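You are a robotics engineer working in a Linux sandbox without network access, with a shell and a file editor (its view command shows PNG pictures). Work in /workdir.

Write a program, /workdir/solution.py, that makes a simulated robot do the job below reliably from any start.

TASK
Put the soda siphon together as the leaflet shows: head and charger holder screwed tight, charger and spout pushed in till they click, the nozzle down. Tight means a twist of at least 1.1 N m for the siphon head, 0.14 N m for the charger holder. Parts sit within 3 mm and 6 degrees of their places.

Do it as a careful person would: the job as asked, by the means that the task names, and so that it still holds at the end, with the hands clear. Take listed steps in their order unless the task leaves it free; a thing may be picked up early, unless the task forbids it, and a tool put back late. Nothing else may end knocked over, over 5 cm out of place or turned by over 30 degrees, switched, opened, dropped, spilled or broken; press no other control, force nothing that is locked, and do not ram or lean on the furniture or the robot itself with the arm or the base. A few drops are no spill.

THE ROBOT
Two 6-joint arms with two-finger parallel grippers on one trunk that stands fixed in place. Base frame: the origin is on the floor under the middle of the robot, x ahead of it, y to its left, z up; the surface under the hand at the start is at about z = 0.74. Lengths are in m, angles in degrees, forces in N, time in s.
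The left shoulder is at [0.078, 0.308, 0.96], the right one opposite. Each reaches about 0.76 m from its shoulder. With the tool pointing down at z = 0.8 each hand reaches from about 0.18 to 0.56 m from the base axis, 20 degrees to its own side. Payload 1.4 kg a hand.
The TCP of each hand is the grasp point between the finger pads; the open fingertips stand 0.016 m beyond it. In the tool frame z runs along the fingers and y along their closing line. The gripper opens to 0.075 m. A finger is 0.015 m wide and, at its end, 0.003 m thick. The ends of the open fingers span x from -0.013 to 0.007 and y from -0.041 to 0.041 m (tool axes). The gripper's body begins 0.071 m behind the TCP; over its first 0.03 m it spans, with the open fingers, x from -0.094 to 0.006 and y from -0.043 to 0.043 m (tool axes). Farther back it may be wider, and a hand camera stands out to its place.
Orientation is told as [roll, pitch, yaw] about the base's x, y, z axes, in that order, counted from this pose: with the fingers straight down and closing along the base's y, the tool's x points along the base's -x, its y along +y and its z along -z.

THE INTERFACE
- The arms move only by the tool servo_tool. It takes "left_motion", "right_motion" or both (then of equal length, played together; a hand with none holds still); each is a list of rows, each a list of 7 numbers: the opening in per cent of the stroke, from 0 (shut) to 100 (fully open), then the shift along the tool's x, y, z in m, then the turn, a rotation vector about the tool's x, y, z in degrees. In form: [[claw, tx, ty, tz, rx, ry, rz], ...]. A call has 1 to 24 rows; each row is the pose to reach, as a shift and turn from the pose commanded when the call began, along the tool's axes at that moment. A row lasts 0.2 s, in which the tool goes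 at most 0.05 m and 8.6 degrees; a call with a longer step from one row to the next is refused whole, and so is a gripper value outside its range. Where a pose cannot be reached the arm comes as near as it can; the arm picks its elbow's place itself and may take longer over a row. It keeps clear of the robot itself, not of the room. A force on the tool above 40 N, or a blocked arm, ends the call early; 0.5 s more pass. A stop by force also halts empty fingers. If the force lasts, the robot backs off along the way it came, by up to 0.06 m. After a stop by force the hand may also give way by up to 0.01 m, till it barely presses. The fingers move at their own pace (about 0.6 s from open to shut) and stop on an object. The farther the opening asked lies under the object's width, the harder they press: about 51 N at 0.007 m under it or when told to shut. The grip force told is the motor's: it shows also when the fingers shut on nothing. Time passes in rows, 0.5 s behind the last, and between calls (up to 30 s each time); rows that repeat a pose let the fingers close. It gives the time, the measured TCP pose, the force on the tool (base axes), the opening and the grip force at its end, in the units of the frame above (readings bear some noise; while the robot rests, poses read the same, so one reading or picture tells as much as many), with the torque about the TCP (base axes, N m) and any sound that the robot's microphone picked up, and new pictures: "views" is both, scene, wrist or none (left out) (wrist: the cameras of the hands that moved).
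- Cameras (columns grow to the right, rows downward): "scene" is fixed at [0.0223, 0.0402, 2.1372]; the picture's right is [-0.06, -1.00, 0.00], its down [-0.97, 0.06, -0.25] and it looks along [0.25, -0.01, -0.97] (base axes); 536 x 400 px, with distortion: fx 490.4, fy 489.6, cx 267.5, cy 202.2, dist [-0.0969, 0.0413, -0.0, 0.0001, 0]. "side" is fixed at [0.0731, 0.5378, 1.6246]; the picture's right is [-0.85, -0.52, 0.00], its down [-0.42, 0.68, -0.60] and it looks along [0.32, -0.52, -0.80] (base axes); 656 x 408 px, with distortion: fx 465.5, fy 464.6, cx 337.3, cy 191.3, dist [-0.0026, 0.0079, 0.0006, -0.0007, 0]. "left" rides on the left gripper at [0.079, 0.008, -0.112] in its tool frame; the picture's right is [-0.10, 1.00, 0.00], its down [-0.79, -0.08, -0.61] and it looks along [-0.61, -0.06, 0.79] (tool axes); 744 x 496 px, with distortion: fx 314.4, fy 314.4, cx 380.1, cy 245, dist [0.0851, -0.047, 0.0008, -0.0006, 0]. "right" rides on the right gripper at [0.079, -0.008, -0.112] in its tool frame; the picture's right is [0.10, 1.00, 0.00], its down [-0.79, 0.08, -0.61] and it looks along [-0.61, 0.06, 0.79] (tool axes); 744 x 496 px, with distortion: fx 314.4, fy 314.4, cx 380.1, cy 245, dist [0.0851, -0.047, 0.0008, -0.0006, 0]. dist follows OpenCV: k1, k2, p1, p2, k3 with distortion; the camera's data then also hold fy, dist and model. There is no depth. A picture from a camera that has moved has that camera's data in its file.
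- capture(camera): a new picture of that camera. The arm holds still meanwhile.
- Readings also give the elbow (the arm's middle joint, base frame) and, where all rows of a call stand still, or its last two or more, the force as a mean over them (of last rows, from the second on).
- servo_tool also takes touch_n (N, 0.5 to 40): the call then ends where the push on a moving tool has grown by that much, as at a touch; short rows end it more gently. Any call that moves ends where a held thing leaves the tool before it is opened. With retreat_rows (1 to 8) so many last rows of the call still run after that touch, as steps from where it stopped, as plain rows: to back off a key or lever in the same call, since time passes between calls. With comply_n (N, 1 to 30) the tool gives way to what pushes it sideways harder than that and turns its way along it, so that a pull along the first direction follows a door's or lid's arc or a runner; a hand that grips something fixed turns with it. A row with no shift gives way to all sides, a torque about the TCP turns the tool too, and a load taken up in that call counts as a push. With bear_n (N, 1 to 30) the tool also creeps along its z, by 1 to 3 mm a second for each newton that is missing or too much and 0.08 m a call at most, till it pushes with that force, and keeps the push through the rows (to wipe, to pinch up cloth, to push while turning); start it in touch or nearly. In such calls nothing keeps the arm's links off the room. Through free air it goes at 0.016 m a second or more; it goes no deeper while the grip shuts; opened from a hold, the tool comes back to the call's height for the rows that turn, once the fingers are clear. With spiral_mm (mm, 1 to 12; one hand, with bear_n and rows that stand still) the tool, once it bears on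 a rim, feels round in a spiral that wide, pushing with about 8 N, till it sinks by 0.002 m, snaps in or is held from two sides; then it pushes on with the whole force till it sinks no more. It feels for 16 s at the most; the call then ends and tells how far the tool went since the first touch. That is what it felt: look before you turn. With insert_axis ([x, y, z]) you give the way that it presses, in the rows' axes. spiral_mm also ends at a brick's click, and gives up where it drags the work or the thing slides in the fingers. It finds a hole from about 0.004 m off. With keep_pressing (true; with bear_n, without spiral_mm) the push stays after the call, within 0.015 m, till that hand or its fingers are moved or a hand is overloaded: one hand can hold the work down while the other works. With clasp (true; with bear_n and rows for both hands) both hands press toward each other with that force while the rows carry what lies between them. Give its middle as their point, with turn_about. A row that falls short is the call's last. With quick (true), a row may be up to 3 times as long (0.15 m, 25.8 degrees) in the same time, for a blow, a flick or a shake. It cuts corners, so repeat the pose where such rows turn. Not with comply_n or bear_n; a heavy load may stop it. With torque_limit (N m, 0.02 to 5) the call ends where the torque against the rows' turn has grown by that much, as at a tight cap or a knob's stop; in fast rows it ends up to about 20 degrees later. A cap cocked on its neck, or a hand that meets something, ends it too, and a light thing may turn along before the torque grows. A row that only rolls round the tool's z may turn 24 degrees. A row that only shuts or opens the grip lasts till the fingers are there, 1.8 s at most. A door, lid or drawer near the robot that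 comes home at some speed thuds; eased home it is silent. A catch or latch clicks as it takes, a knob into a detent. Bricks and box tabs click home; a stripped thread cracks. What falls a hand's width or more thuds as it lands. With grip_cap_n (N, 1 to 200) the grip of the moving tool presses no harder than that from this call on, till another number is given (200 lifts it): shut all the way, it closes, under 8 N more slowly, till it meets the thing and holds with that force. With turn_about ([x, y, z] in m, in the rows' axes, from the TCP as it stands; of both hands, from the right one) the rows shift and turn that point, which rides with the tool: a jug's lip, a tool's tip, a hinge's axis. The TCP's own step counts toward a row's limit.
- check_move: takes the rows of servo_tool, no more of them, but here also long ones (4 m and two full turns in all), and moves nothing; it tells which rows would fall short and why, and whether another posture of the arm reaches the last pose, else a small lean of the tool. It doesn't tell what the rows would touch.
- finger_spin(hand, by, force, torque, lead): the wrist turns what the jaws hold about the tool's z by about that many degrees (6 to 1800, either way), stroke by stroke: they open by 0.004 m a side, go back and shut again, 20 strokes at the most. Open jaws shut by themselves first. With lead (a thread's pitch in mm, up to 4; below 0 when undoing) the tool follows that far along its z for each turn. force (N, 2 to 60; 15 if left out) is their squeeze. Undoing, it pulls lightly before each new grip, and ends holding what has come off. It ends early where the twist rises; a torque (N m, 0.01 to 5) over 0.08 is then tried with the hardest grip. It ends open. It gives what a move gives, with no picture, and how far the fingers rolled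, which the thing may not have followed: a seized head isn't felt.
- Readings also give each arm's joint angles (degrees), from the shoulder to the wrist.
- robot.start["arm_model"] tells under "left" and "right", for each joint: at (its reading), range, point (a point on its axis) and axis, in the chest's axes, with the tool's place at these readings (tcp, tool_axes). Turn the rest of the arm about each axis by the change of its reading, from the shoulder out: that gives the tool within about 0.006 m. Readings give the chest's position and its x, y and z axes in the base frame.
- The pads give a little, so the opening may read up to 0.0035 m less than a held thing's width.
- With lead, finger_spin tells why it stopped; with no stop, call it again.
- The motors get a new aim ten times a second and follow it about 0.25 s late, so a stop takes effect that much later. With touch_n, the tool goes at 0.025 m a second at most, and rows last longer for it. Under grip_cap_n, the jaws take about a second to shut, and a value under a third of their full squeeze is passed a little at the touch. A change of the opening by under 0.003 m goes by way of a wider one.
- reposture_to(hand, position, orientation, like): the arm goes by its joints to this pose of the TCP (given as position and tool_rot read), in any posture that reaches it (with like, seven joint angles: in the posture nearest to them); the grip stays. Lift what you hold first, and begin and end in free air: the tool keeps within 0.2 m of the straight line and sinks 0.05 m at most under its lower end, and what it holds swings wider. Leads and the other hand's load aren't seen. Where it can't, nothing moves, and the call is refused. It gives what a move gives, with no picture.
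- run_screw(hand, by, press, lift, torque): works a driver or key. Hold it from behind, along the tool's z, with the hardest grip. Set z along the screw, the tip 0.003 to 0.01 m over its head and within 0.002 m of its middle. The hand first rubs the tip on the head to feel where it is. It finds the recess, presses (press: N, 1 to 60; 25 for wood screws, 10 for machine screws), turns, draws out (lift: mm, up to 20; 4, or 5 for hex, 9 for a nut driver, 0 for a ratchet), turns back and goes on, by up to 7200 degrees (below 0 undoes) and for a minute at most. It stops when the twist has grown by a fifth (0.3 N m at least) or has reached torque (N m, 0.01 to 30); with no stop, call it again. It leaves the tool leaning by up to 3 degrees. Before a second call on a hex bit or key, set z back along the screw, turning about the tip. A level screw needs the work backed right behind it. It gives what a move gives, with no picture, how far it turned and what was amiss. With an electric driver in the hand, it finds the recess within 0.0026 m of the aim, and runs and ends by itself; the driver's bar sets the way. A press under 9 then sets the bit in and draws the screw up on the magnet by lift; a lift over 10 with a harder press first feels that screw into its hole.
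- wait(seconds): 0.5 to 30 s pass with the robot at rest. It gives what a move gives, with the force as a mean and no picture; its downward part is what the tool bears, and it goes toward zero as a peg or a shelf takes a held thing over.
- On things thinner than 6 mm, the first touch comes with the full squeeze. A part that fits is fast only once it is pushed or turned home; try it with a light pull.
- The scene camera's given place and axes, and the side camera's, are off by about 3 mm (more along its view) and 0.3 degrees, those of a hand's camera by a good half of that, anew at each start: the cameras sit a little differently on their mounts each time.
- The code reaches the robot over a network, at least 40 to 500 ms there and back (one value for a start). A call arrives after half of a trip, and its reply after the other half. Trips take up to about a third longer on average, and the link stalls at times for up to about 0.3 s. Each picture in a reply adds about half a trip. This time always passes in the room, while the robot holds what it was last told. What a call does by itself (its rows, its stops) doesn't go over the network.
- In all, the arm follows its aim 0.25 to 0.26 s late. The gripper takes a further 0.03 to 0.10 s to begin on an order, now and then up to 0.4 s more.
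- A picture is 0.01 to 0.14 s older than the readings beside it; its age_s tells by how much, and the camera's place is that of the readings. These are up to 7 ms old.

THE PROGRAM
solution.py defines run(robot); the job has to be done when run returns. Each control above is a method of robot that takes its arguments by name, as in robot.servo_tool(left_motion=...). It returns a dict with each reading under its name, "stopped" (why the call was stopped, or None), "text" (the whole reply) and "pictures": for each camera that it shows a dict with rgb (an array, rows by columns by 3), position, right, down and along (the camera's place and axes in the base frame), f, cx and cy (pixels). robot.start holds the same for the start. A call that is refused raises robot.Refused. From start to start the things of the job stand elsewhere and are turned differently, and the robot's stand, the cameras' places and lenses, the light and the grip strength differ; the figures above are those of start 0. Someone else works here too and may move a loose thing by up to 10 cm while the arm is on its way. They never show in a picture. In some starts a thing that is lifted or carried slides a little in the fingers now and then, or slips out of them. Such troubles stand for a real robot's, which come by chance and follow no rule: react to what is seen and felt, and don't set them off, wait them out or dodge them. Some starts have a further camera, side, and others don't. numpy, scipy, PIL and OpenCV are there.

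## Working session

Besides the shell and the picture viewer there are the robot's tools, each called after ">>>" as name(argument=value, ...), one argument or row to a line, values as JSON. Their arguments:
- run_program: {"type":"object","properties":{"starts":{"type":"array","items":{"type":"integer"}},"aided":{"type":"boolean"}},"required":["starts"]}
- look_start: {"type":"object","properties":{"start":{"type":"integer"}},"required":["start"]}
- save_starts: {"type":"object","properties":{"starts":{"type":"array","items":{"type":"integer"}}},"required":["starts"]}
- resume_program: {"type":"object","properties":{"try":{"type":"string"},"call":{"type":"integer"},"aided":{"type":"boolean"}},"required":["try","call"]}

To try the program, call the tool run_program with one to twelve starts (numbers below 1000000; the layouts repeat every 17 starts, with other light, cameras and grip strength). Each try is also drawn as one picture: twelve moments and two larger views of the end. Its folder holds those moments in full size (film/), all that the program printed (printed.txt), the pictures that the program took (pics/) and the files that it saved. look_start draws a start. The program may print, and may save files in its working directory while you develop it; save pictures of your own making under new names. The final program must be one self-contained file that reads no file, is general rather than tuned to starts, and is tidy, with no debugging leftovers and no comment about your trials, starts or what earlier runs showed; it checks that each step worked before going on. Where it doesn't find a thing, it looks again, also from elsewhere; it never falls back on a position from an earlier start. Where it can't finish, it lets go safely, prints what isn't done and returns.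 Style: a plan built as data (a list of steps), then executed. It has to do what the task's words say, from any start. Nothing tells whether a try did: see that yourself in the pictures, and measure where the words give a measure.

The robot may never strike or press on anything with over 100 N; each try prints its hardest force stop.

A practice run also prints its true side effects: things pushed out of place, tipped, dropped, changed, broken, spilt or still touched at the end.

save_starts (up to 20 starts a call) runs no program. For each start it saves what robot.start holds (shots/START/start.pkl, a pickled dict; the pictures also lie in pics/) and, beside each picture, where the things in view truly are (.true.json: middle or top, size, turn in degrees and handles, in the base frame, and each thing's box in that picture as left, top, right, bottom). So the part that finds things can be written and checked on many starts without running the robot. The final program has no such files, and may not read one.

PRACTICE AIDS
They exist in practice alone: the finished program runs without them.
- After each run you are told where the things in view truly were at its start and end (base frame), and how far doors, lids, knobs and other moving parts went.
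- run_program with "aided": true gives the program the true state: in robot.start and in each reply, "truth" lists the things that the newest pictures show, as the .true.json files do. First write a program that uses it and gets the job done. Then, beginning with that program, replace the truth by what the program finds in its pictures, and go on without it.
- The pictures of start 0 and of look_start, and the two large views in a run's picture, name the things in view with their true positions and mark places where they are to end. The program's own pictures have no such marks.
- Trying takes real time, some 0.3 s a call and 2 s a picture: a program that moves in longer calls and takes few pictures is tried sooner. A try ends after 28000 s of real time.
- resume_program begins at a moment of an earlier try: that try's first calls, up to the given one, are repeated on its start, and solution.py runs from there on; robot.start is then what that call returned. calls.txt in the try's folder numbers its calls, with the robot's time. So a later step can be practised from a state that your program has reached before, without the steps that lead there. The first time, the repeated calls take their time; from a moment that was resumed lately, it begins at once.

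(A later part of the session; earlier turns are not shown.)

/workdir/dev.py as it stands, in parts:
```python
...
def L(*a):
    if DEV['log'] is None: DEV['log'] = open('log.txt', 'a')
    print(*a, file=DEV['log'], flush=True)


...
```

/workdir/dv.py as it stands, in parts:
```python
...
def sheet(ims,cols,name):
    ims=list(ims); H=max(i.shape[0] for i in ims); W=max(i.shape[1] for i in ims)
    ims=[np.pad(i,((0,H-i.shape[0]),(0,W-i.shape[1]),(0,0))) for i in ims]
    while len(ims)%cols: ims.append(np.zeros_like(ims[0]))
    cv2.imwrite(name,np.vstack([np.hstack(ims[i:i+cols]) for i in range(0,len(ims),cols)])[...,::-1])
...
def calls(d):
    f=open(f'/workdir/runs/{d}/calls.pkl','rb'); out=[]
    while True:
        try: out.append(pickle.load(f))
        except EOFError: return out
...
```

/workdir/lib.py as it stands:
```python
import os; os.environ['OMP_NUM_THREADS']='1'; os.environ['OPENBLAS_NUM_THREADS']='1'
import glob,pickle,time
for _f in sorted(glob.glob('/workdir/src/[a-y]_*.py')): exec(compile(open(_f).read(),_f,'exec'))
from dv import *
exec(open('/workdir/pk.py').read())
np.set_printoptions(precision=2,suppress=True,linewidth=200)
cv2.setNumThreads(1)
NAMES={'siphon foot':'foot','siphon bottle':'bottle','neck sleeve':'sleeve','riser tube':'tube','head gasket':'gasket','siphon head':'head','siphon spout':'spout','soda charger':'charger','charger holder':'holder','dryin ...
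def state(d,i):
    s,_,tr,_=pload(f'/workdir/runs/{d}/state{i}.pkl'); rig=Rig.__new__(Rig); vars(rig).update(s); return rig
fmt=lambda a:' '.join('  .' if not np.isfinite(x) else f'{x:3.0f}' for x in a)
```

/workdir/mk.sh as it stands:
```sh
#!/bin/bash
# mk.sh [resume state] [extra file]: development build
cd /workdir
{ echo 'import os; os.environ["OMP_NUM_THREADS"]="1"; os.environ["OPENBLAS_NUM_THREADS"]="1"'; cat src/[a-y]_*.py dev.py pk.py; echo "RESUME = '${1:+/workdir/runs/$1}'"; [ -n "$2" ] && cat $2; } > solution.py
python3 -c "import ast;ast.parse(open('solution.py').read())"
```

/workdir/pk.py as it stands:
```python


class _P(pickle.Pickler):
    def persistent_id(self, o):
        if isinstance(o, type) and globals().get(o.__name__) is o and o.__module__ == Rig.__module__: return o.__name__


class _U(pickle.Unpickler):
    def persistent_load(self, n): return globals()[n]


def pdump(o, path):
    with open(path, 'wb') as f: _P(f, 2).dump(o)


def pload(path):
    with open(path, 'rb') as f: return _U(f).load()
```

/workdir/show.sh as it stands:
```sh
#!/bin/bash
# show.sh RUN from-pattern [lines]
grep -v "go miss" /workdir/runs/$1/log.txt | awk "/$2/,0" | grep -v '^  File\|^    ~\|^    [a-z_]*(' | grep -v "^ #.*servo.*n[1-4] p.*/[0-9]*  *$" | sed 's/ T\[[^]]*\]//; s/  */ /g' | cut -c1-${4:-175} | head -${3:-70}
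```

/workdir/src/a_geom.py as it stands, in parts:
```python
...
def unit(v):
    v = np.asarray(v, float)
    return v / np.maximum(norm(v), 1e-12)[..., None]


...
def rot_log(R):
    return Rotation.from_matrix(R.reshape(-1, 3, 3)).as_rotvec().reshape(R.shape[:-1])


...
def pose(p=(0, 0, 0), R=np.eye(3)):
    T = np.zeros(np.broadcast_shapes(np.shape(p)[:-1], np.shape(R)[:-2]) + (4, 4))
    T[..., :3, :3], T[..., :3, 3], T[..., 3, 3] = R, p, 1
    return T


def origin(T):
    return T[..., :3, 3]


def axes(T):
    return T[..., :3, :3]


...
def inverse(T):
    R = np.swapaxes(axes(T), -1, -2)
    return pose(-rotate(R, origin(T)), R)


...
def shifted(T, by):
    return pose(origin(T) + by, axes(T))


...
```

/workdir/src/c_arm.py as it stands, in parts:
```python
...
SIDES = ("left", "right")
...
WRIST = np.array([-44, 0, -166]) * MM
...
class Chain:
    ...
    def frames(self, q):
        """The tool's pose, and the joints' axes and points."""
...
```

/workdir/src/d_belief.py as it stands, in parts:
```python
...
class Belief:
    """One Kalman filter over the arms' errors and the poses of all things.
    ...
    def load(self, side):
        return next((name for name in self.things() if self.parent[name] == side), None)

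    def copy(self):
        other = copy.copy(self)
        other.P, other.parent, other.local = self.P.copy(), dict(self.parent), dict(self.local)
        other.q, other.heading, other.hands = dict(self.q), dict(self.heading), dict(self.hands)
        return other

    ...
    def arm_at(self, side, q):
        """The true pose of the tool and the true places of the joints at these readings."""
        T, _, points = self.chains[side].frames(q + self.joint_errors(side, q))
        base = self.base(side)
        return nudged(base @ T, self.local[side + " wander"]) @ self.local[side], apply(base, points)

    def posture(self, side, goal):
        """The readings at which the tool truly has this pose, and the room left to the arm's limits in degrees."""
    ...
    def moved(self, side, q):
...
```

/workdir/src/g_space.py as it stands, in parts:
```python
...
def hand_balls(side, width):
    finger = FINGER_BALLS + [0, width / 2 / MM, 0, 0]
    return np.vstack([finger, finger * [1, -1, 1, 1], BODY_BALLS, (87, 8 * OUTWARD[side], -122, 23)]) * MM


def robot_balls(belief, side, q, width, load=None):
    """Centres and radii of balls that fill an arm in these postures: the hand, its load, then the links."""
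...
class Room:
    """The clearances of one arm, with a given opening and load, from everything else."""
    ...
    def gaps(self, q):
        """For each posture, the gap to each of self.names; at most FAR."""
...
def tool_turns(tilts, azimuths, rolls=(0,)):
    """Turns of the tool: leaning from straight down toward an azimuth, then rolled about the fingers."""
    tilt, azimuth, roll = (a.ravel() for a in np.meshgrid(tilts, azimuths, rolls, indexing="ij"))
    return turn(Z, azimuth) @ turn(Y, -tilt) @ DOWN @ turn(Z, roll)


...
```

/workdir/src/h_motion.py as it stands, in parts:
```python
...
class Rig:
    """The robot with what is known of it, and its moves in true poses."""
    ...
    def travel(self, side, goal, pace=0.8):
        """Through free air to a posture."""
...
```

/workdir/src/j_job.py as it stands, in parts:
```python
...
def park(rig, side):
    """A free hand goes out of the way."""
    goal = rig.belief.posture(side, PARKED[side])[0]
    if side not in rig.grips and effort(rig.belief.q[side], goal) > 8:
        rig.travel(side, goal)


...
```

View /workdir/v/a.png

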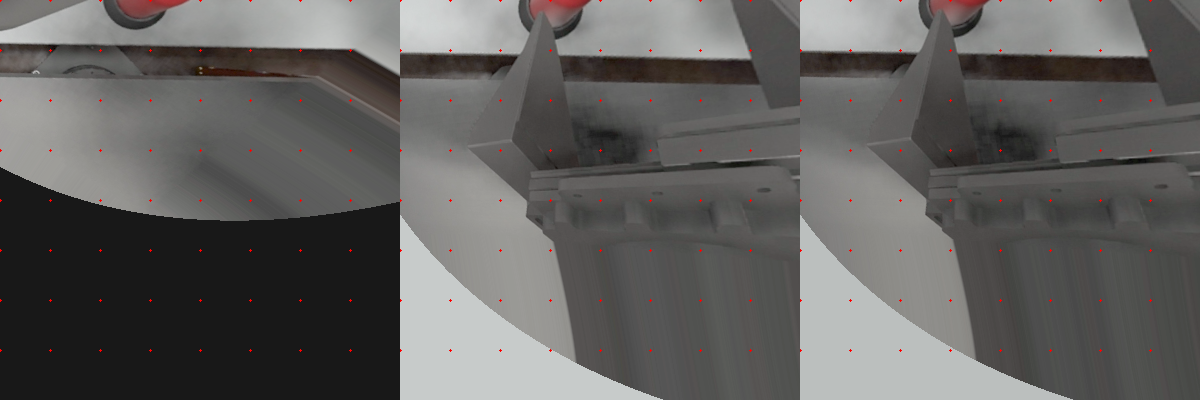

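```bash
cd /workdir; ./show.sh 024_start10 "step 6" 95 200
```

```text
== step 6 fit ['head'] after call 188 real 302s cpu 38
 TAKE head right cost 1.3 grip (0, 0, 46.5) tilt 20 up -0.3
 #190 293s servo l n24 p[ 281.1 314.4 1014.9] F[ 5. -0.9 3.3] w43.9/0 
 #191 295s servo l n8 p[ 249.4 348.4 1001.7] F[ 3.9 -0.2 2.8] w43.9/0 
 #192 301s servo r n24 p[ 445.5 -145.2 850.5] F[-3.8 -2.7 0.5] w56.3/0 
 #194 LOOK r head=True righ+0.69/1 bott+0.54/1 gask?0.28/1 foot+0.63/0 bloc+0.48/1 slee?0.27/1 hold?0.21/0 head+0.47/1 spou+0.50/1
 #195 304s servo r n6 p[ 444.7 -135.1 810.3] F[ 0.2 -0.4 1.8] w56.3/0 
 #196 LOOK r head=True righ+0.65/1 bott+0.50/0 foot+0.55/0 bloc+0.45/1 hold?0.18/1 head+0.41/1 spou+0.42/1
 trim True in 2 miss [0.3 1. 0.6] 0.3deg
 #201 312s servo r n6 p[ 441.1 -129.6 832.1] F[-0.1 0.3 -4.7] w35.2/50 
 #202 LOOK r head=True righ+0.68/2 bott+0.50/1 foot+0.63/0 bloc+0.48/0 slee+0.69/1 head+0.41/1 spou+0.54/1
 head in hand [18.2 0.6 55.5] ax [-19.5 -0.6 -53.9] to seat [ 146. 149.4 -133.3] 2.7deg sd [14.5 14.1 0.8] ERR [ 0.6 -0.7 -0.1] tilt 3/2
 #203 316s servo r n14 p[ 266.8 -6.1 1086.5] F[ 0.7 -0.2 -3.2] w34.9/50 
 #204 318s servo r n5 p[ 279.5 6.6 1012.6] F[-1.4 -1.4 -1.8] w34.9/50 
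 #205 LOOK r head=True righ+0.53/1 bott+0.59/1 bloc+0.75/2 slee?0.20/0 hold+0.82/1 char+0.69/0 head+0.41/0 spou+0.61/0
 head in hand [19.1 0.4 55.4] ax [-20.7 -0.4 -53.4] to seat [ 2. -5. 46.8] 2.0deg sd [0.8 0.8 0.9] ERR [-1.2 -0. 0.1] tilt 2/1
 #206 323s servo l n21 p[ 264.3 101.3 1017. ] F[4.1 2.3 1.2] w74.9/0 
 #207 LOOK l =None left+0.44/1 bott+0.42/0 gask?0.28/1 foot+0.69/1 bloc+0.66/1 slee+0.33/0 hold+0.87/1 head+0.41/2
 head in hand [18.5 0.4 55.9] ax [-20.1 -0.4 -53.6] to seat [ 1.7 -3.5 46. ] 1.6deg sd [0.6 0.5 0.5] ERR [-0.1 0.3 -0.6] tilt 1/1
 #208 326s servo r n5 p[280. 9.1 996.1] F[3.1 7.2 1.5] w34.9/49 
 trim True in 3 miss [-0.2 -0.4 0. ] 0.0deg
 #212 LOOK r head=True righ+0.54/1 bott+0.59/2 bloc+0.76/1 slee?0.22/0 hold+0.84/1 char+0.69/1 head+0.39/1 spou+0.64/0
 head in hand [18.6 0.4 55.8] ax [-20.2 -0.4 -53.6] to seat [ 1.4 0. 34.2] 0.1deg sd [0.4 0.5 0.5] ERR [-0.8 0.5 -0.4] tilt 0/1
 #213 LOOK l =None left+0.42/1 bott+0.44/1 gask?0.31/0 foot+0.69/1 bloc+0.66/1 slee?0.27/1 hold+0.86/0 head+0.40/1
 head in hand [18.4 0.4 56. ] ax [-20. -0.4 -53.7] to seat [ 1.2 0.6 34.1] 0.1deg sd [0.4 0.5 0.4] ERR [-0.4 0.7 -0.4] tilt 0/1
 trim True in 1 miss [0.5 0.2 1.5] 0.4deg
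 #215 LOOK r head=True righ+0.54/1 bott+0.61/1 bloc+0.75/1 slee?0.23/0 hold+0.81/1 char+0.68/0 head+0.39/1 spou+0.65/0
 head in hand [18.5 0.4 55.9] ax [-20. -0.4 -53.7] to seat [-0.1 0.5 35.6] 0.3deg sd [0.4 0.4 0.4] ERR [-0.5 0.8 -0. ] tilt 1/1
 #216 LOOK l =None left+0.45/1 bott+0.44/0 gask?0.28/1 foot+0.66/1 bloc+0.65/0 slee+0.32/1 hold+0.86/0 head+0.40/1
 head in hand [18.4 0.4 56. ] ax [-19.9 -0.4 -53.7] to seat [-0.3 0.8 35.5] 0.4deg sd [0.4 0.4 0.4] ERR [-0.3 1. -0.1] tilt 1/1
 #217 334s servo r n6 p[281.5 8.5 987.8] F[0.4 0.3 1. ] w34.9/50 
 #218 LOOK r =None righ+0.54/1 bott+0.52/1 bloc+0.76/1 hold+0.85/0 char+0.66/0 head+0.42/1 spou+0.68/0
 head in hand [19.2 0.2 55.7] ax [-20.7 -0.3 -53.4] to seat [ 0.9 -0.5 21.9] 1.0deg sd [0.4 0.6 0.5] ERR [-0.9 0.4 -0.8] tilt 1/1
 #219 LOOK l =None left+0.45/1 bott+0.44/0 foot+0.68/0 bloc+0.65/1 hold+0.84/0 head+0.41/1
 head in hand [18.7 0.3 55.8] ax [-20.3 -0.3 -53.6] to seat [ 0.6 0. 21.9] 0.6deg sd [0.4 0.4 0.4] ERR [-0.6 0.5 -0.7] tilt 0/1
 #220 337s servo r n6 p[281.6 10.6 974.7] F[3.6 4.2 3.7] w34.9/50 
 #221 LOOK r =None righ+0.55/1 bott?0.27/3 bloc+0.77/0 hold+0.84/1 char+0.65/0 head+0.41/0 spou+0.68/0
 head in hand [18.9 0.4 55.7] ax [-20.5 -0.5 -53.5] to seat [-3.1 1. 8.7] 1.5deg sd [0.6 0.8 0.5] ERR [0.6 3.2 1. ] tilt 2/3
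 #222 LOOK l =None left+0.43/1 bott?0.07/0 foot+0.70/0 bloc+0.65/0 hold+0.54/0 head+0.46/2
 head in hand [18.4 0.4 56. ] ax [-20. -0.5 -53.7] to seat [-3.3 1.7 8.7] 1.8deg sd [0.6 0.6 0.5] ERR [1.1 3.3 1. ] tilt 2/3
 #223 340s servo r n10 p[ 281.1 7.9 1003.4] F[-3.6 -5.8 -5.7] w34.9/50 
!! TROUBLE after call 223: the head does not go in < fit insert enter
 foot on None [284.4 10.1 739.9] tilt 0.2 yaw -150 true [0.288, 0.007, 0.751] z[0.74, 0.762] tilt 0 yaw -76.0
 bottle on foot [ 0.5 -0.8 5.3] tilt 0.1 yaw -87 true [0.287, 0.007, 0.827] z[0.745, 0.91] tilt 0 yaw 16.0
 sleeve on bottle [ 0.3 -0.1 115.5] tilt 0.5 yaw -118 true [0.287, 0.008, 0.888] z[0.86, 0.916] tilt 0 yaw 42.0
 tube on sleeve [ 0.3 0.3 -93.8] tilt 0.1 yaw -119 true [0.288, 0.008, 0.851] z[0.766, 0.937] tilt 0 yaw 104.0
 gasket on tube [ 0.6 0.1 155.1] tilt 0.5 yaw 16 true [0.288, 0.008, 0.924] z[0.921, 0.928] tilt 0 yaw -148.0
 head on right [18.4 0.4 56. ] tilt 159.6 yaw -72 true [0.305, -0.009, 0.978] z[0.943, 1.013] tilt 1 yaw -73.0
 #225 LOOK r head=True righ+0.59/1 bott+0.65/1 gask?0.26/1 bloc+0.75/1 slee+0.46/2 hold+0.84/1 char+0.70/0 head+0.40/0 spou+0.66/0
 head in hand [19.3 0.2 55.6] ax [-20.6 -0.2 -53.5] to seat [ 1.6 -2.1 49.5] 0.7deg sd [0.5 0.7 0.7] ERR [-1.7 -0.7 -0.2] tilt 1/1
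 #227 LOOK l =None left+0.44/1 bott+0.44/0 gask!0.08/1 foot+0.70/0 bloc+0.65/1 slee+0.35/2 hold+0.85/1 head+0.41/2
 head in hand [18.5 0.3 56.3] ax [-20. -0.3 -53.7] to seat [ 1.1 -1.2 49.1] 0.1deg sd [0.5 0.5 0.4] ERR [-1. -0.2 -0.4] tilt 0/1
 trim True in 1 miss [-0.5 0.4 -1.4] 0.1deg
 #230 LOOK r head=True righ+0.54/1 bott+0.61/1 bloc+0.76/1 hold+0.82/0 char+0.69/0 head+0.40/1 spou+0.60/0
 head in hand [18.6 0.4 56.1] ax [-20. -0.4 -53.7] to seat [-0.7 -0.6 32.7] 0.1deg sd [0.4 0.5 0.5] ERR [-0.6 0.5 0.2] tilt 0/1
 #231 LOOK l =None left+0.45/1 bott+0.43/1 gask?0.19/1 foot+0.68/1 bloc+0.64/0 slee?0.22/1 hold+0.87/0 head+0.41/1
 head in hand [18.4 0.4 56.2] ax [-19.9 -0.4 -53.7] to seat [-1. -0.2 32.6] 0.1deg sd [0.4 0.4 0.4] ERR [-0.2 0.8 0.1] tilt 0/1
 #232 350s servo r n6 p[281.8 9.6 988.1] F[3.7 5.6 1.1] w34.9/50 
 #233 LOOK r =None righ+0.54/1 bott+0.61/2 bloc+0.77/1 hold+0.84/0 char+0.67/0 head+0.42/1 spou+0.63/1
 head in hand [19.1 0.3 55.9] ax [-20.6 -0.3 -53.5] to seat [ 0.2 -1.4 21.6] 1.0deg sd [0.5 0.6 0.5] ERR [-0.8 -0.1 -0.1] tilt 1/0
 #234 LOOK l =None left+0.41/1 bott+0.44/1 foot+0.70/1 bloc+0.66/1 hold+0.84/0 head+0.41/1
 head in hand [18.8 0.3 56.1] ax [-20.3 -0.3 -53.6] to seat [-0.1 -0.7 21.3] 0.7deg sd [0.4 0.4 0.4] ERR [-0.4 0.2 -0.3] tilt 1/0
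 #235 352s servo r n6 p[279.9 7.9 967.1] F[3.8 5.7 1.9] w34.9/50 
 #236 LOOK r =None righ+0.54/1 bott+0.66/2 bloc+0.77/1 hold+0.84/0 char+0.67/0 head+0.42/1 spou+0.65/0
 head in hand [19.3 0.3 55.8] ax [-20.9 -0.3 -53.4] to seat [ 0.9 -2.4 1.1] 1.2deg sd [0.5 0.6 0.5] ERR [-1.8 0.2 0.4] tilt 1/1
 #237 LOOK l =None left+0.45/1 bott+0.50/2 foot+0.69/1 bloc+0.63/1 hold+0.43/1 head+0.46/1
 head in hand [19. 0.2 55.9] ax [-20.6 -0.2 -53.5] to seat [ 0.6 -1.6 1. ] 0.9deg sd [0.4 0.4 0.4] ERR [-1.2 0.4 0.3] tilt 1/1
 #239 356s servo r n6 p[ 268.2 8. 1008.3] F[ 1.3 -0.8 -2.9] w47.9/0 
 #240 LOOK r head=True righ+0.61/1 bott+0.69/1 bloc+0.76/1 hold+0.86/1 char+0.68/0 head+0.48/1 spou+0.62/0
 #241 LOOK l head=True left+0.44/1 bott+0.48/1 foot+0.70/1 bloc+0.65/0 hold+0.84/0 head+0.49/2
 foot on None [284.5 9.8 739.9] tilt 0.1 yaw -150 true [0.287, 0.007, 0.751] z[0.74, 0.762] tilt 0 yaw -76.0
 bottle on foot [ 0.5 -0.7 5.3] tilt 0.1 yaw -87 true [0.287, 0.007, 0.827] z[0.745, 0.91] tilt 0 yaw 16.0
 sleeve on bottle [ 0.3 -0.1 115.6] tilt 0.5 yaw -118 true [0.286, 0.006, 0.888] z[0.86, 0.916] tilt 0 yaw 42.0
 tube on sleeve [ 0.3 0.3 -93.8] tilt 0.1 yaw -120 true [0.286, 0.005, 0.851] z[0.766, 0.937] tilt 0 yaw 105.0
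 gasket on tube [ 0.6 0.1 155.1] tilt 0.5 yaw 16 true [0.286, 0.005, 0.924] z[0.921, 0.928] tilt 0 yaw -148.0
 head on bottle [ 0.1 -0.5 162.6] tilt 0.8 yaw -72 true [0.305, -0.009, 0.941] z[0.907, 0.976] tilt 0 yaw -73.0
== step 7 screw ['head'] after call 241 real 377s cpu 46
 #242 361s servo r n17 p[ 250.4 -351.6 1003.3] F[3.7 0.4 2.4] w47.9/0 
 #243 363s servo l n5 p[ 261.2 145.5 1036.7] F[-3.6 -4.7 -2.1] w74.9/0 
 #244 367s servo l n17 p[313.2 54.2 856.5] F[-4.5 0.1 2.2] w74.9/0 
 #245 LOOK l bottle=True left+0.42/1 bott+0.36/0 foot+0.70/1 bloc+0.71/1 hold+0.87/1 char+0.64/1 head+0.38/2 spou+0.45/0
 #246 370s servo l n9 p[286.1 19. 837.6] F[ 4.7 1.8 -3.6] w74.9/0 
 #247 LOOK l bottle=None left+0.45/1 bott?0.33/1 foot+0.62/0 bloc+0.65/1 char+0.65/1 spou+0.46/0 bott?0.33/0
 #248 373s servo l n6 p[282.4 9.1 838.2] F[ 5.2 1.8 -3.9] w74.9/0 
 trim True in 0 miss [-0.6 -0.3 -1.8] 0.4deg
 #250 LOOK l =None left+0.42/1 bott?0.31/0 foot+0.45/0 bloc+0.61/1 char+0.65/0 spou+0.47/0
 #251 379s servo r n17 p[ 268.9 7.1 1019.7] F[-3.8 -5. -4.2] w55.7/0 
 #252 LOOK r head=True righ+0.60/1 bott+0.55/1 bloc+0.74/1 hold+0.84/1 char+0.68/0 head+0.50/1 spou+0.53/0
 #253 381s servo r n6 p[279. 8.9 973. ] F[-2.5 -2.2 -0.3] w55.7/0 
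 #254 LOOK r head=True righ+0.45/0 bott+0.57/1 foot+0.64/1 bloc+0.72/1 hold+0.84/1 char+0.70/1 head+0.43/1 spou+0.50/0
 #255 383s servo r n5 p[286.3 9.9 966.8] F[3.6 6. 2.1] w55.7/0 
 trim False in 3 miss [-1. -2.1 0.1] 1.3deg
 #260 394s servo r n17 p[280.3 9.6 965.6] F[4.1 5.6 3.3] w35.0/50 {'torque_limit': 0.33999999999999997} 
 #261 397s servo r n13 p[281.8 8.8 965.6] F[2. 2.6 0.6] w35.0/50 {'torque_limit': 0.33999999999999997} 
 WIND head plan 85 went 84 twist 0.17 friction 0.05 short 0.6 (-157.0, 0.906, 0)
```

```bash
cd /workdir; ./show.sh 024_start9 "step 11" 48 200
```

```text
== step 11 fit ['holder'] after call 546 real 1197s cpu 73
 TAKE holder right cost 2.0 grip (0, 0, 48) tilt 30 up -0.5
 #548 841s servo r n16 p[ 320.8 -423.1 833.2] F[0.6 0.2 2.1] w50.5/0 
 #549 LOOK r holder=True righ+0.50/0 bloc+0.69/2 hold+0.53/1
 #550 843s servo r n6 p[ 332.4 -406.8 796.3] F[-0.5 -1.1 2.3] w50.5/0 
 #551 LOOK r holder=True righ+0.54/1 bloc+0.73/1 hold+0.51/1
 trim True in 0 miss [ 0.1 1.2 -1.2] 0.5deg
 #554 849s servo r n8 p[ 335.6 -402.8 834. ] F[-0.7 0.2 -3.4] w29.1/58 
 #555 LOOK r holder=True righ+0.30/1 foot+0.61/1 bloc+0.79/1 hold+0.68/0
 holder in hand [24.3 0.1 42.2] ax [-29.1 -0.1 -49.4] to seat [ 125.3 -252. -161.1] 1.0deg sd [1.4 1.4 1. ] ERR [ 4. -1.4 -1.4] tilt 1/1
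 #556 853s servo r n15 p[ 368.7 -143.9 1155.5] F[-0.9 -0.2 -3.3] w29.1/58 
 #557 854s servo r n5 p[ 395.8 -130.6 1075.1] F[1.9 0.1 2.1] w29.1/58 
 #558 LOOK r holder=None righ+0.27/0 hold?0.14/1 char+0.37/1 head+0.37/1 hold?0.15/1
 holder in hand [24.3 0.1 42.2] ax [-29.1 -0.1 -49.4] to seat [ 3.4 -3. 79.7] 1.6deg sd [2.1 4.3 1.5] ERR [ 0.3 0.9 -0.4] tilt 2/1
 #559 857s servo r n6 p[ 394.7 -127.3 1063.7] F[5.8 1.2 3.6] w29.1/58 
 trim True in 0 miss [-0.1 -0.6 1.4] 0.9deg
 #560 LOOK r holder=None righ+0.24/0 hold?0.18/0 char+0.41/0 head+0.38/0 hold?0.19/0
 holder in hand [24.3 0.1 42.2] ax [-29.1 -0.1 -49.4] to seat [ 0.4 -0.6 68.5] 0.8deg sd [2.1 4.3 1.4] ERR [ 0.3 0.2 -0.6] tilt 1/0
 #561 LOOK l =None left+0.34/0 bloc+0.60/1 char+0.47/1 head+0.41/2 spou?0.24/2
 holder in hand [24.3 0.1 42.2] ax [-29.1 -0.1 -49.4] to seat [ 0.2 -0.5 68.4] 0.9deg sd [2.1 4.3 1.4] ERR [ 0.4 0.5 -0.7] tilt 1/0
 trim True in 0 miss [-0.1 -0.5 1.4] 1.0deg
 #562 LOOK r holder=None righ+0.24/0 hold?0.19/0 char+0.40/0 head+0.38/0 hold?0.19/0
 holder in hand [24.3 0.1 42.2] ax [-29.1 -0.1 -49.4] to seat [ 0.2 -0.4 68.5] 0.9deg sd [2.1 4.3 1.4] ERR [ 0.3 0.5 -0.6] tilt 1/0
 #563 LOOK l =None left+0.33/0 bloc+0.60/1 char+0.47/0 head+0.42/1 spou?0.24/2
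 holder in hand [24.3 0.1 42.2] ax [-29.1 -0.1 -49.4] to seat [ 0.2 -0.5 68.5] 0.9deg sd [2.1 4.3 1.4] ERR [ 0.3 0.5 -0.6] tilt 1/0
 trim True in 0 miss [-0.2 -0.5 1.5] 1.0deg
 #564 LOOK r holder=None righ+0.26/0 hold?0.18/0 char+0.39/0 head+0.39/0 hold?0.18/2
 holder in hand [24.3 0.1 42.2] ax [-29.1 -0.1 -49.4] to seat [ 0.2 -0.5 68.5] 0.9deg sd [2. 4.3 1.4] ERR [ 0.3 0.5 -0.6] tilt 1/0
 #565 LOOK l =None left+0.33/0 bloc+0.60/0 char+0.47/0 head+0.42/1 spou?0.24/2
 holder in hand [24.3 0.1 42.2] ax [-29.1 -0.1 -49.4] to seat [ 0.2 -0.5 68.5] 0.9deg sd [2.1 4.3 1.4] ERR [ 0.3 0.5 -0.6] tilt 1/0
 trim True in 0 miss [-0.2 -0.5 1.5] 1.0deg
 #566 LOOK r holder=None righ+0.25/0 hold?0.18/0 char+0.40/0 head+0.39/0 hold?0.19/0
 holder in hand [24.3 0.1 42.2] ax [-29.1 -0.1 -49.4] to seat [ 0.1 -0.5 68.5] 0.9deg sd [2. 4.3 1.4] ERR [ 0.3 0.5 -0.6] tilt 1/0
 #567 LOOK l =None left+0.34/0 bloc+0.59/0 char+0.48/0 head+0.42/1 spou?0.24/2
 holder in hand [24.3 0.1 42.2] ax [-29.1 -0.1 -49.4] to seat [ 0.1 -0.5 68.5] 0.9deg sd [2. 4.3 1.4] ERR [ 0.3 0.5 -0.6] tilt 1/0
 trim True in 0 miss [-0.2 -0.5 1.5] 1.0deg
 #568 LOOK r holder=None righ+0.22/0 hold?0.18/0 char+0.41/0 head+0.39/0 hold?0.19/0
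 holder in hand [24.3 0.1 42.2] ax [-29.1 -0.1 -49.4] to seat [ 0.1 -0.6 68.6] 0.9deg sd [2. 4.3 1.3] ERR [ 0.2 0.5 -0.6] tilt 1/0
 #569 LOOK l =None left+0.33/0 bloc+0.60/0 char+0.48/0 head+0.40/1 spou?0.25/2
 holder in hand [24.3 0.1 42.2] ax [-29.1 -0.1 -49.4] to seat [ 0.1 -0.6 68.6] 0.9deg sd [2. 4.3 1.3] ERR [ 0.2 0.5 -0.5] tilt 1/0
 trim True in 0 miss [-0.3 -0.5 1.6] 1.0deg
 #570 LOOK r holder=None righ+0.26/0 hold?0.18/0 char+0.39/0 head+0.40/0 hold?0.18/3
 holder in hand [24.3 0.1 42.2] ax [-29.1 -0.1 -49.4] to seat [ 0. -0.6 68.6] 0.9deg sd [2. 4.3 1.3] ERR [ 0.1 0.5 -0.5] tilt 1/0
 #571 LOOK l =None left+0.34/0 bloc+0.62/0 char+0.47/0 head+0.41/1 spou?0.24/2
 holder in hand [24.3 0.1 42.2] ax [-29.1 -0.1 -49.4] to seat [ 0.1 -0.6 68.6] 0.9deg sd [2. 4.3 1.3] ERR [ 0.2 0.5 -0.5] tilt 1/0
 trim True in 3 miss [-0.1 0.3 0.3] 0.6deg
 #575 LOOK r holder=None righ+0.27/0 hold?0.19/0 char+0.38/1 head+0.38/1 hold?0.17/3
 holder in hand [24.3 0.1 42.2] ax [-29.1 -0.1 -49.4] to seat [-0.7 0.4 67.4] 0.4deg sd [2. 4.3 1.3] ERR [ 0.1 0.4 -0.7] tilt 0/0
```

```bash
cd /workdir; grep -n "TROUBLE" -B6 runs/024_start10/log.txt | sed 's/ T\[[^]]*\]//; s/  */ /g' | cut -c1-250 | sed -n '9,24p'; python3 - <<'E'
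from dv import *
ims=[cv2.resize(cv2.imread(f'/workdir/runs/024_start{s}/v{n}.jpg'),None,fx=.5,fy=.5)[...,::-1] for s,n in ((9,560),(9,561),(10,218),(10,222))]
ims=[(255*(i/255.)**.7).astype(np.uint8) for i in ims]
sheet(ims,2,'v/a.png')
E
```

```text
444- go miss [ 3.5 0.4 -0.4] 0.6deg
445- #265 LOOK r head=True righ+0.57/1 bott+0.54/1 foot+0.66/1 bloc+0.56/1 hold+0.84/1 char+0.67/0 head+0.48/1 spou+0.40/0
446- #266 408s servo r n24 p[ 262.7 -16.3 1016.9] F[-3. -6.3 -3.7] w56.2/0 
447- #267 410s servo r n11 p[ 283.5 -7.4 1021.9] F[-2.8 -5.6 -2.8] w56.2/0 right hand out of reach, approached as far as the arm can: row 8 (row 8: the arm would meet the other arm; short by 0.004 m and 5.0 degrees)
448- #268 411s servo r n4 p[ 283.6 -7.2 1021.9] F[-2.3 -4.7 -3.5] w56.2/0 right hand out of reach, approached as far as the arm can: row 1 (row 1: the arm would meet the other arm; short by 0.007 m and 6.0 degrees)
449- #269 412s servo r n4 p[ 283.6 -7.2 1021.9] F[-1.7 -5.2 -3.8] w56.2/0 right hand out of reach, approached as far as the arm can: row 1 (row 1: the arm would meet the other arm; short by 0.007 m and 6.0 degrees)
450:!! TROUBLE after call 269: the right arm finds no free way < screw <genexpr> stroke grasp travel
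--
454- tube on sleeve [ 0.3 0.3 -93.8] tilt 0.1 yaw -120 true [0.285, 0.004, 0.852] z[0.766, 0.937] tilt 0 yaw 105.0
455- gasket on tube [ 0.6 0.2 155.1] tilt 0.5 yaw 15 true [0.285, 0.003, 0.925] z[0.921, 0.928] tilt 0 yaw -148.0
456- head on bottle [ 0.2 -0.1 162.1] tilt 0.2 yaw -156 true [0.272, -0.015, 0.941] z[0.906, 0.976] tilt 0 yaw -157.0
457- #270 412s servo r n4 p[ 283.6 -7.1 1022. ] F[-2.6 -4.2 -3.2] w56.2/0 right hand out of reach, approached as far as the arm can: row 1 (row 1: the arm would meet the other arm; short by 0.007 m and 6.0 degrees)
458- #271 413s servo r n4 p[ 283.6 -7. 1022. ] F[-2.9 -4.8 -3.1] w56.2/0 right hand out of reach, approached as far as the arm can: row 1 (row 1: the arm would meet the other arm; short by 0.006 m and 6.0 degrees)
459- #272 414s servo r n4 p[ 283.6 -7. 1022. ] F[-3.1 -4.4 -3.3] w56.2/0 right hand out of reach, approached as far as the arm can: row 1 (row 1: the arm would meet the other arm; short by 0.008 m and 6.0 degrees)
460:!! TROUBLE after call 272: the right arm finds no free way < screw <genexpr> stroke grasp travel
--
```

View /workdir/v/a.png

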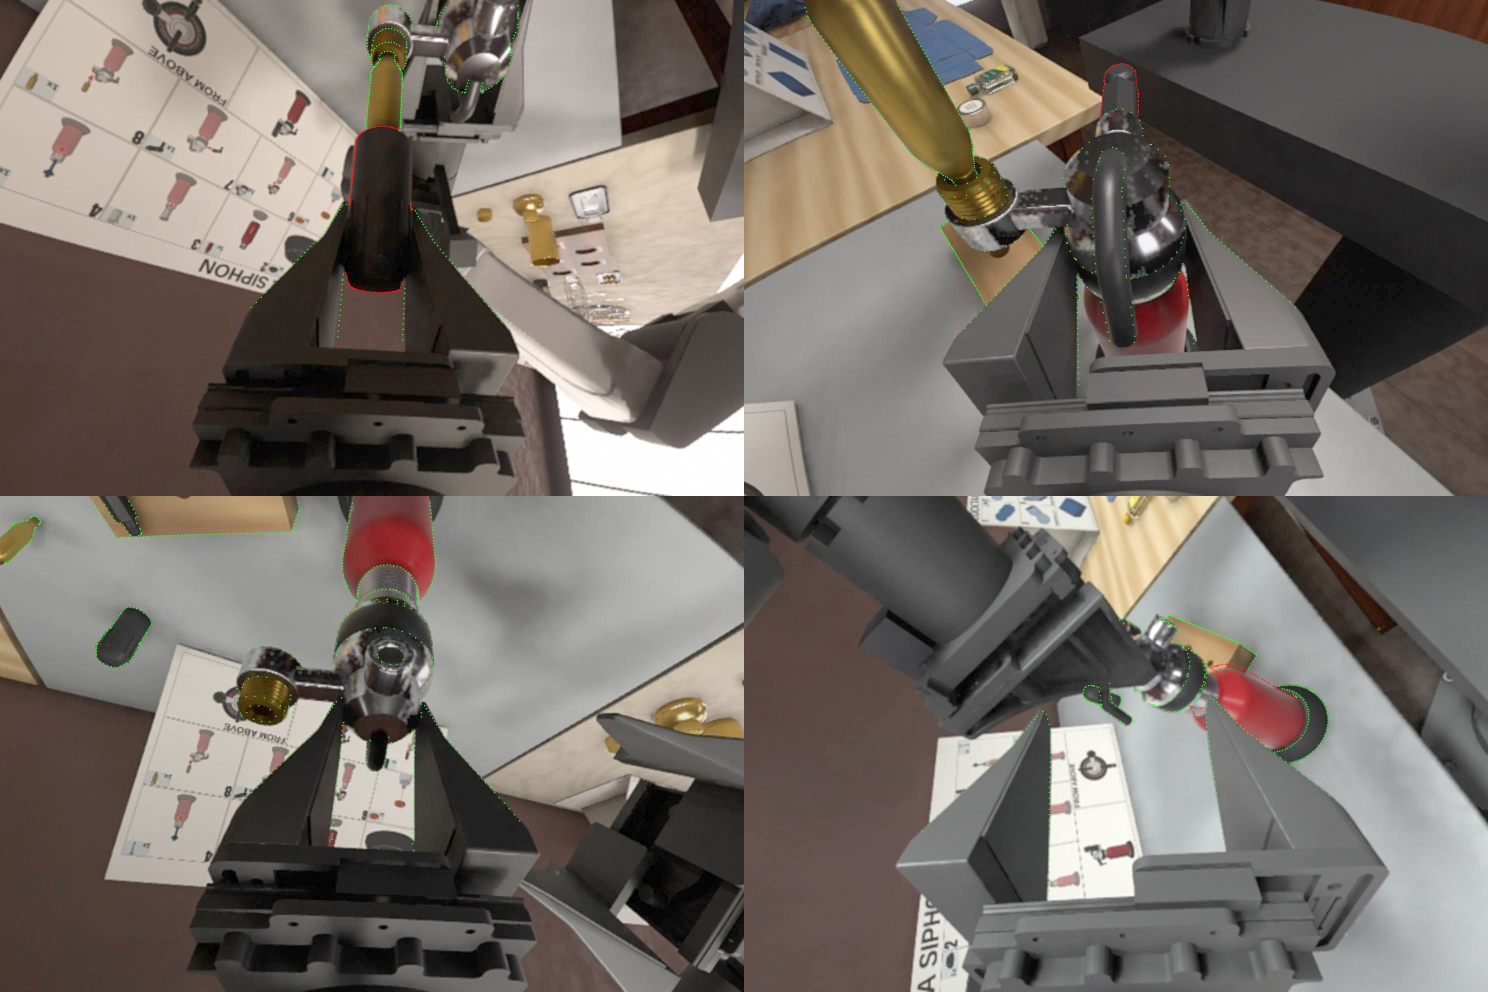

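```bash
cd /workdir; cat > t21.py <<'E'
from lib import *
import sys
d,tag=sys.argv[1:3]; ns=list(map(int,sys.argv[3:]))
rig=state(d,tag); b=rig.belief
raw=Belief(rig.chains)
for s in SIDES:
    raw.local[s+' base']=pose(rig.chains[s].points[0]); raw.local[s+' sag']=np.zeros(6); raw.local[s]=np.eye(4)
for n,name,kw,rep,qs in calls(d):
    if n in ns:
      for B in (b,raw):
        for s in SIDES: B.moved(s,qs[s]); rig.widths[s]=rep[s+'_width']
        cl,rl=robot_balls(B,'left',B.q['left'],rig.widths['left']); cr,rr=robot_balls(B,'right',B.q['right'],rig.widths['right'])
        D=cdist(cl,cr)-rl[:,None]-rr; i,j=np.unravel_index(D.argmin(),D.shape)
        print(n,'gap',round(D.min()*1000,1),i,j,len(rl),cl[i]*1000,cr[j]*1000,np.degrees(qs['left']).round(),np.degrees(qs['right']).round(),rep['left_force'],rep['right_force'])
E
python3 t21.py 024_start10 7 217 220 235 267 272; ls runs/024_start10/film; python3 -c "
import pickle
s=pickle.load(open('/workdir/shots/0/start.pkl','rb')); print(s['arm_model']['right']); print([k for k in s])"
```

```text
217 gap 26.4 25 22 84 [ 288.84   78.24 1040.88] [ 282.36   42.72 1058.03] [ 10. -21. 147.  12.  29.  85.] [ 55.  17.  82.  65. 102.  31.] [3.3, 1.6, 0.8] [0.3, -0.6, 1.0]
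217 gap 20.6 25 22 84 [ 286.83   72.55 1048.55] [ 288.19   39.61 1057.8 ] [ 10. -21. 147.  12.  29.  85.] [ 55.  17.  82.  65. 102.  31.] [3.3, 1.6, 0.8] [0.3, -0.6, 1.0]
220 gap 23.6 25 22 84 [ 288.65   78.21 1040.77] [ 282.61   41.82 1045.18] [ 10. -21. 147.  12.  29.  85.] [ 55.  16.  87.  59. 103.  31.] [2.5, 1.4, 0.3] [3.5, 4.6, 3.5]
220 gap 18.9 25 22 84 [ 286.64   72.53 1048.45] [ 286.98   40.2  1044.97] [ 10. -21. 147.  12.  29.  85.] [ 55.  16.  87.  59. 103.  31.] [2.5, 1.4, 0.3] [3.5, 4.6, 3.5]
235 gap 20.1 25 21 84 [ 291.64   77.62 1042.75] [ 304.8    48.28 1048.38] [ 10. -20. 146.  12.  28.  84.] [ 56.  17.  87.  60. 103.  31.] [-3.7, -1.8, -1.5] [3.8, 5.3, 2.4]
235 gap 17.5 24 21 84 [ 296.13   75.71 1045.85] [ 308.56   48.4  1048.05] [ 10. -20. 146.  12.  28.  84.] [ 56.  17.  87.  60. 103.  31.] [-3.7, -1.8, -1.5] [3.8, 5.3, 2.4]
267 gap 73.1 79 44 84 [ 277.57  195.01 1107.16] [ 301.04   63.99 1109.54] [ 27.  56. 103.  48.  14.  61.] [ 54.  17.  74.  76.  83. -52.] [0.8, 0.3, -0.2] [-2.8, -5.6, -2.8]
267 gap 70.1 79 44 84 [ 273.16  192.88 1108.08] [ 303.05   66.26 1109.22] [ 27.  56. 103.  48.  14.  61.] [ 54.  17.  74.  76.  83. -52.] [0.8, 0.3, -0.2] [-2.8, -5.6, -2.8]
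272 gap 72.6 79 44 84 [ 277.56  194.96 1107.15] [ 300.55   64.42 1109.71] [ 27.  56. 103.  48.  14.  61.] [ 54.  17.  74.  76.  83. -53.] [0.6, 0.3, 0.1] [-3.1, -4.4, -3.3]
272 gap 69.5 79 44 84 [ 273.14  192.83 1108.06] [ 302.54   66.67 1109.39] [ 27.  56. 103.  48.  14.  61.] [ 54.  17.  74.  76.  83. -53.] [0.6, 0.3, 0.1] [-3.1, -4.4, -3.3]
00_0s.png
01_28s.png
02_60s.png
03_85s.png
04_102s.png
05_127s.png
06_153s.png
07_200s.png
08_236s.png
09_295s.png
10_347s.png
11_425s.png
{'at': [16.12, 13.44, 0.0, 94.86, 71.73, 89.4, 15.78], 'range': [[-148.0, 173.0], [-88.0, 118.0], [0.0, 0.0], [2.0, 175.0], [-88.0, 88.0], [2.0, 178.0], [-118.0, 118.0]], 'point': [[0.06, -0.3, -0.0409], [0.0792, -0.2944, 0.0], [0.0792, -0.2944, 0.0], [0.1382, -0.2774, 0.2568], [0.3797, -0.2076, 0.2368], [0.4176, -0.1966, 0.1628], [0.3796, -0.2073, 0.1275]], 'axis': [[0.0, 0.0, 1.0], [-0.2776, 0.9607, 0.0], [0.0, 0.0, 0.0], [-0.2776, 0.9607, 0.0], [-0.2776, 0.9607, 0.0], [-0.9607, -0.2776, 0.0006], [-0.0035, 0.0099, -0.9999]], 'slides': [False, False, False, False, False, False, False], 'tcp': [0.3351, -0.2062, -0.0033], 'tool_axes': [[-1.0, -0.006, 0.0035], [-0.0059, 0.9999, 0.0099], [-0.0035, 0.0099, -0.9999]]}
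['stopped', 'text', 'clock', 'left_position', 'left_tool_rot', 'left_force', 'left_ft_torque', 'left_width', 'left_grip_force', 'left_joint angles', 'left_elbow', 'right_position', 'right_tool_rot', 'right_force', 'right_ft_torque', 'right_width', 'right_grip_force', 'right_joint angles', 'right_elbow', 'chest position', 'chest axes', 'pictures', 'arm_model']
```

```bash
cd /workdir; python3 - <<'E'
from dv import *
im=cv2.imread('/workdir/runs/024_start10/film.png'); print(im.shape)
E
cat > t23.py <<'E'
from lib import *
rig=state('024_start10','7_269'); b=rig.belief
for s in SIDES:
    T,j=b.arm_at(s,b.q[s]); print(s,(j*1000).round(),origin(T)*1000, origin(b.pose(s+' camera'))*1000)
cl,rl=robot_balls(b,'left',b.q['left'],rig.widths['left']); cr,rr=robot_balls(b,'right',b.q['right'],rig.widths['right'])
D=cdist(cl,cr)-rl[:,None]-rr
for i in range(66,84): print(i,cl[i]*1000,D[i].argmin(),round(D[i].min()*1000))
print(D[:66].min())
E
python3 t23.py
```

```text
(1000, 1280, 3)
left [[  65.  302.  918.]
 [  82.  293.  959.]
 [ 278.  195. 1107.]
 [ 408.  134.  900.]
 [ 407.  135.  816.]
 [ 357.  122.  827.]] [281.6    8.01 838.8 ] [323.54  85.08 943.02]
right [[  57. -303.  919.]
 [  68. -287.  960.]
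 [ 112. -221. 1212.]
 [ 258.  -22. 1264.]
 [ 291.   22. 1201.]
 [ 270.    0. 1158.]] [ 283.58   -7.24 1021.85] [ 306.58 -109.18 1110.15]
66 [368.22 138.02 833.44] 24 192
67 [346.64 105.69 884.38] 24 150
68 [342.07  98.89 916.35] 24 121
69 [328.41  92.86 953.37] 24 81
70 [376.81 150.92 837.41] 24 198
71 [414.28 131.36 810.71] 24 218
72 [411.09 132.46 855.21] 24 184
73 [407.89 133.57 899.7 ] 24 151
74 [386.2  143.78 934.23] 24 137
75 [364.51 154.   968.76] 26 124
76 [ 342.82  164.21 1003.29] 44 106
77 [ 321.13  174.42 1037.82] 44 88
78 [ 299.44  184.64 1072.35] 44 81
79 [ 277.75  194.85 1106.88] 44 74
80 [ 238.68  214.52 1077.32] 44 118
81 [ 199.61  234.19 1047.76] 20 148
82 [ 160.54  253.86 1018.19] 20 183
83 [121.47 273.53 988.63] 20 224
0.15460667548780183
```

View /workdir/runs/024_start10/film.png

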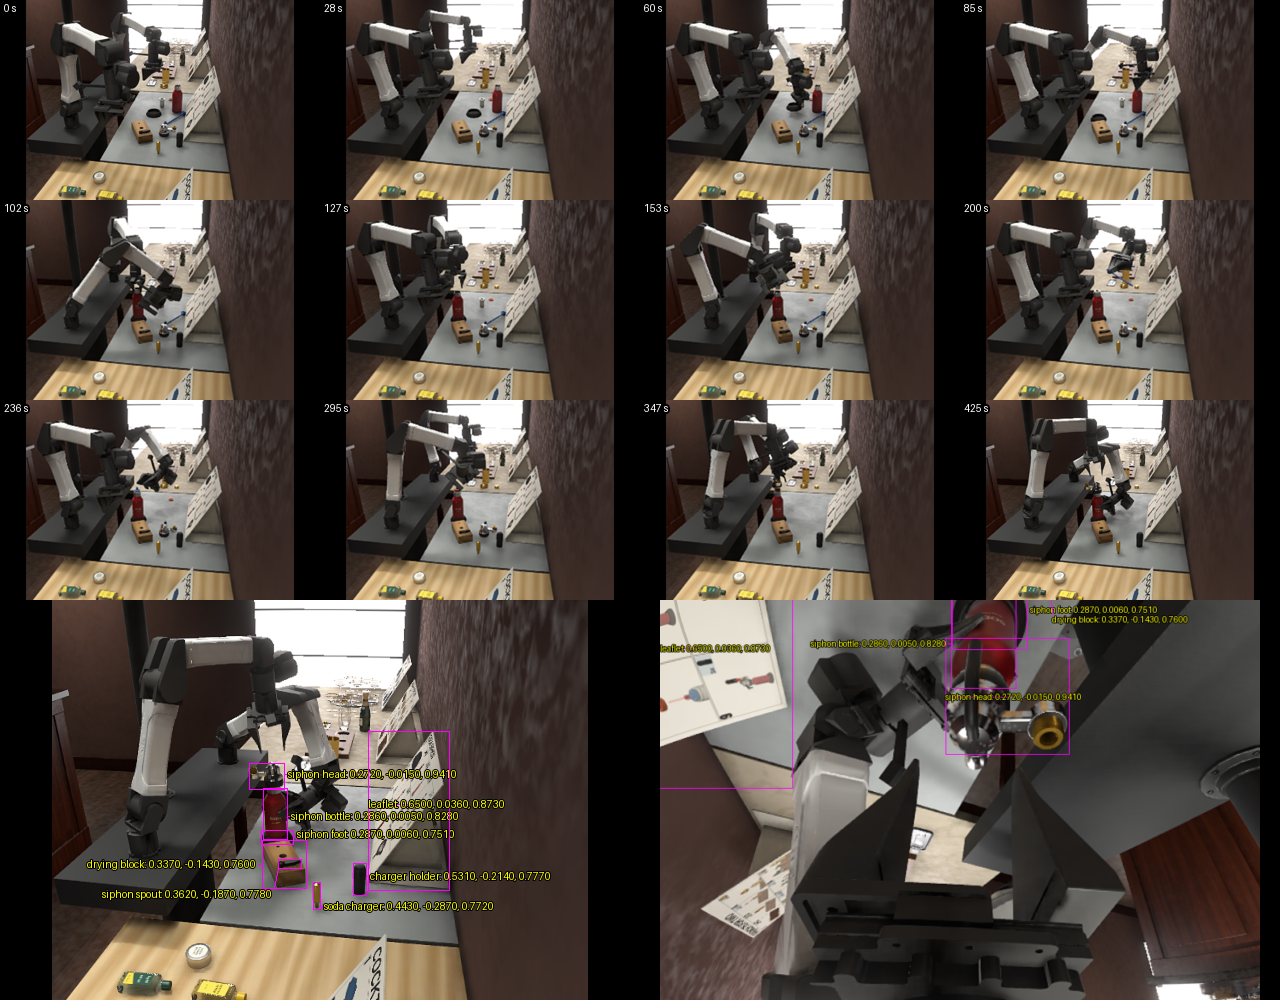

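```bash
cd /workdir; cat > x6.py <<'E'

def run(robot):
    rig = Rig(robot); b = rig.belief; rng = np.random.default_rng(1); out = []
    raw = Belief(rig.chains)
    for s in SIDES:
        raw.local[s + ' base'] = pose(rig.chains[s].points[0]); raw.local[s + ' sag'] = np.zeros(6); raw.local[s] = np.eye(4)
    for side in SIDES: park(rig, side)
    ch = rig.chains['right']; t0 = time.time()
    def probe(kind, n):
        raw.moved('left', b.q['left']); raw.moved('right', b.q['right'])
        cl, rl = robot_balls(raw, 'left', b.q['left'], rig.widths['left'])
        room = Room(raw, rig.widths, 'right'); done = 0
        while done < n:
            R = tool_turns([rng.uniform(0, 70)], [rng.uniform(-180, 180)], [rng.uniform(-180, 180)])[0]
            if kind == 'arm':
                i = rng.choice([rng.integers(0, 70), rng.integers(70, 84)]); target = cl[i]
            elif kind == 'mast': target = np.array([-0.05, 0, rng.uniform(.9, 1.3)])
            elif kind == 'plate': target = np.array([rng.uniform(.05, .16), rng.uniform(-.44, .1), .83])
            else: target = np.array([0.07, -.3, rng.uniform(.9, 1.1)])
            own = np.vstack([hand_balls('right', .075)[[0, 20, 24, 44, 50, 56, 64, 66, 69], :3], WRIST, WRIST])[rng.integers(11)]
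            G = pose(target - R @ own, R); d = unit(rng.normal(size=3) + (np.array([0, -1., 0]) if kind == 'arm' else np.array([1.5, 0, 0])))
            S = shifted(G, d * 0.22)
            line = shifted(S, -d * np.linspace(0, .2, 6)[:, None])
            q, free = raw.posture('right', line)
            if free[:5].min() < 3 or np.abs(np.diff(q[:5], axis=0)).max() > .6: continue
            path = b.q['right'] + np.linspace(0, 1, 9)[1:, None] * (q[0] - b.q['right'])
            if room.gaps(path).min() < .045: continue
            T = np.concatenate([ch.frames(path)[0], G[None]])
            st = inverse(ch.frames(rig.drives['right'].command)[0]) @ T
            rows = np.c_[np.full(len(st), 100.), origin(st), np.degrees(rot_log(axes(st)))].tolist()
            try: r = robot.check_move(right_motion=rows)
            except robot.Refused as e: r = {'text': 'REF ' + str(e)}
            out.append((kind, b.q['left'].copy(), S, G, r['text'])); done += 1
    for q in ([27, 30, 85, 20, 20, 60], [45, 20, 80, 60, 100, 20], [10, 30, 75, 10, 30, -60]):
        rig.travel('left', np.radians(q)); probe('arm', 250)
        pdump((rig.chains, out), 'probe.pkl'); L(time.time() - t0)
    park(rig, 'left')
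    for kind in ('mast', 'plate', 'own'): probe(kind, 120)
    pdump((rig.chains, out), 'probe.pkl'); L(time.time() - t0)
E
cat > t24.py <<'E'
from lib import *
rig=state('024_start10',0); b=rig.belief
for q in ([27, 30, 85, 20, 20, 60], [45, 20, 80, 60, 100, 20], [10, 30, 75, 10, 30, -60]):
    c,r=robot_balls(b,'left',np.radians(q),.075); print(origin(b.arm_at('left',np.radians(q))[0]),(c[:,2]-r).min(),(c[:,0]+r).max())
E
python3 t24.py; ./mk.sh "" x6.py
```

```text
[ 0.38 -0.05  1.06] 0.9661788861274838 0.5295350835699354
[0.35 0.02 0.99] 0.9696897568039383 0.4298948933230939
[0.6  0.08 1.09] 0.9662343397909803 0.6346190878549317
```

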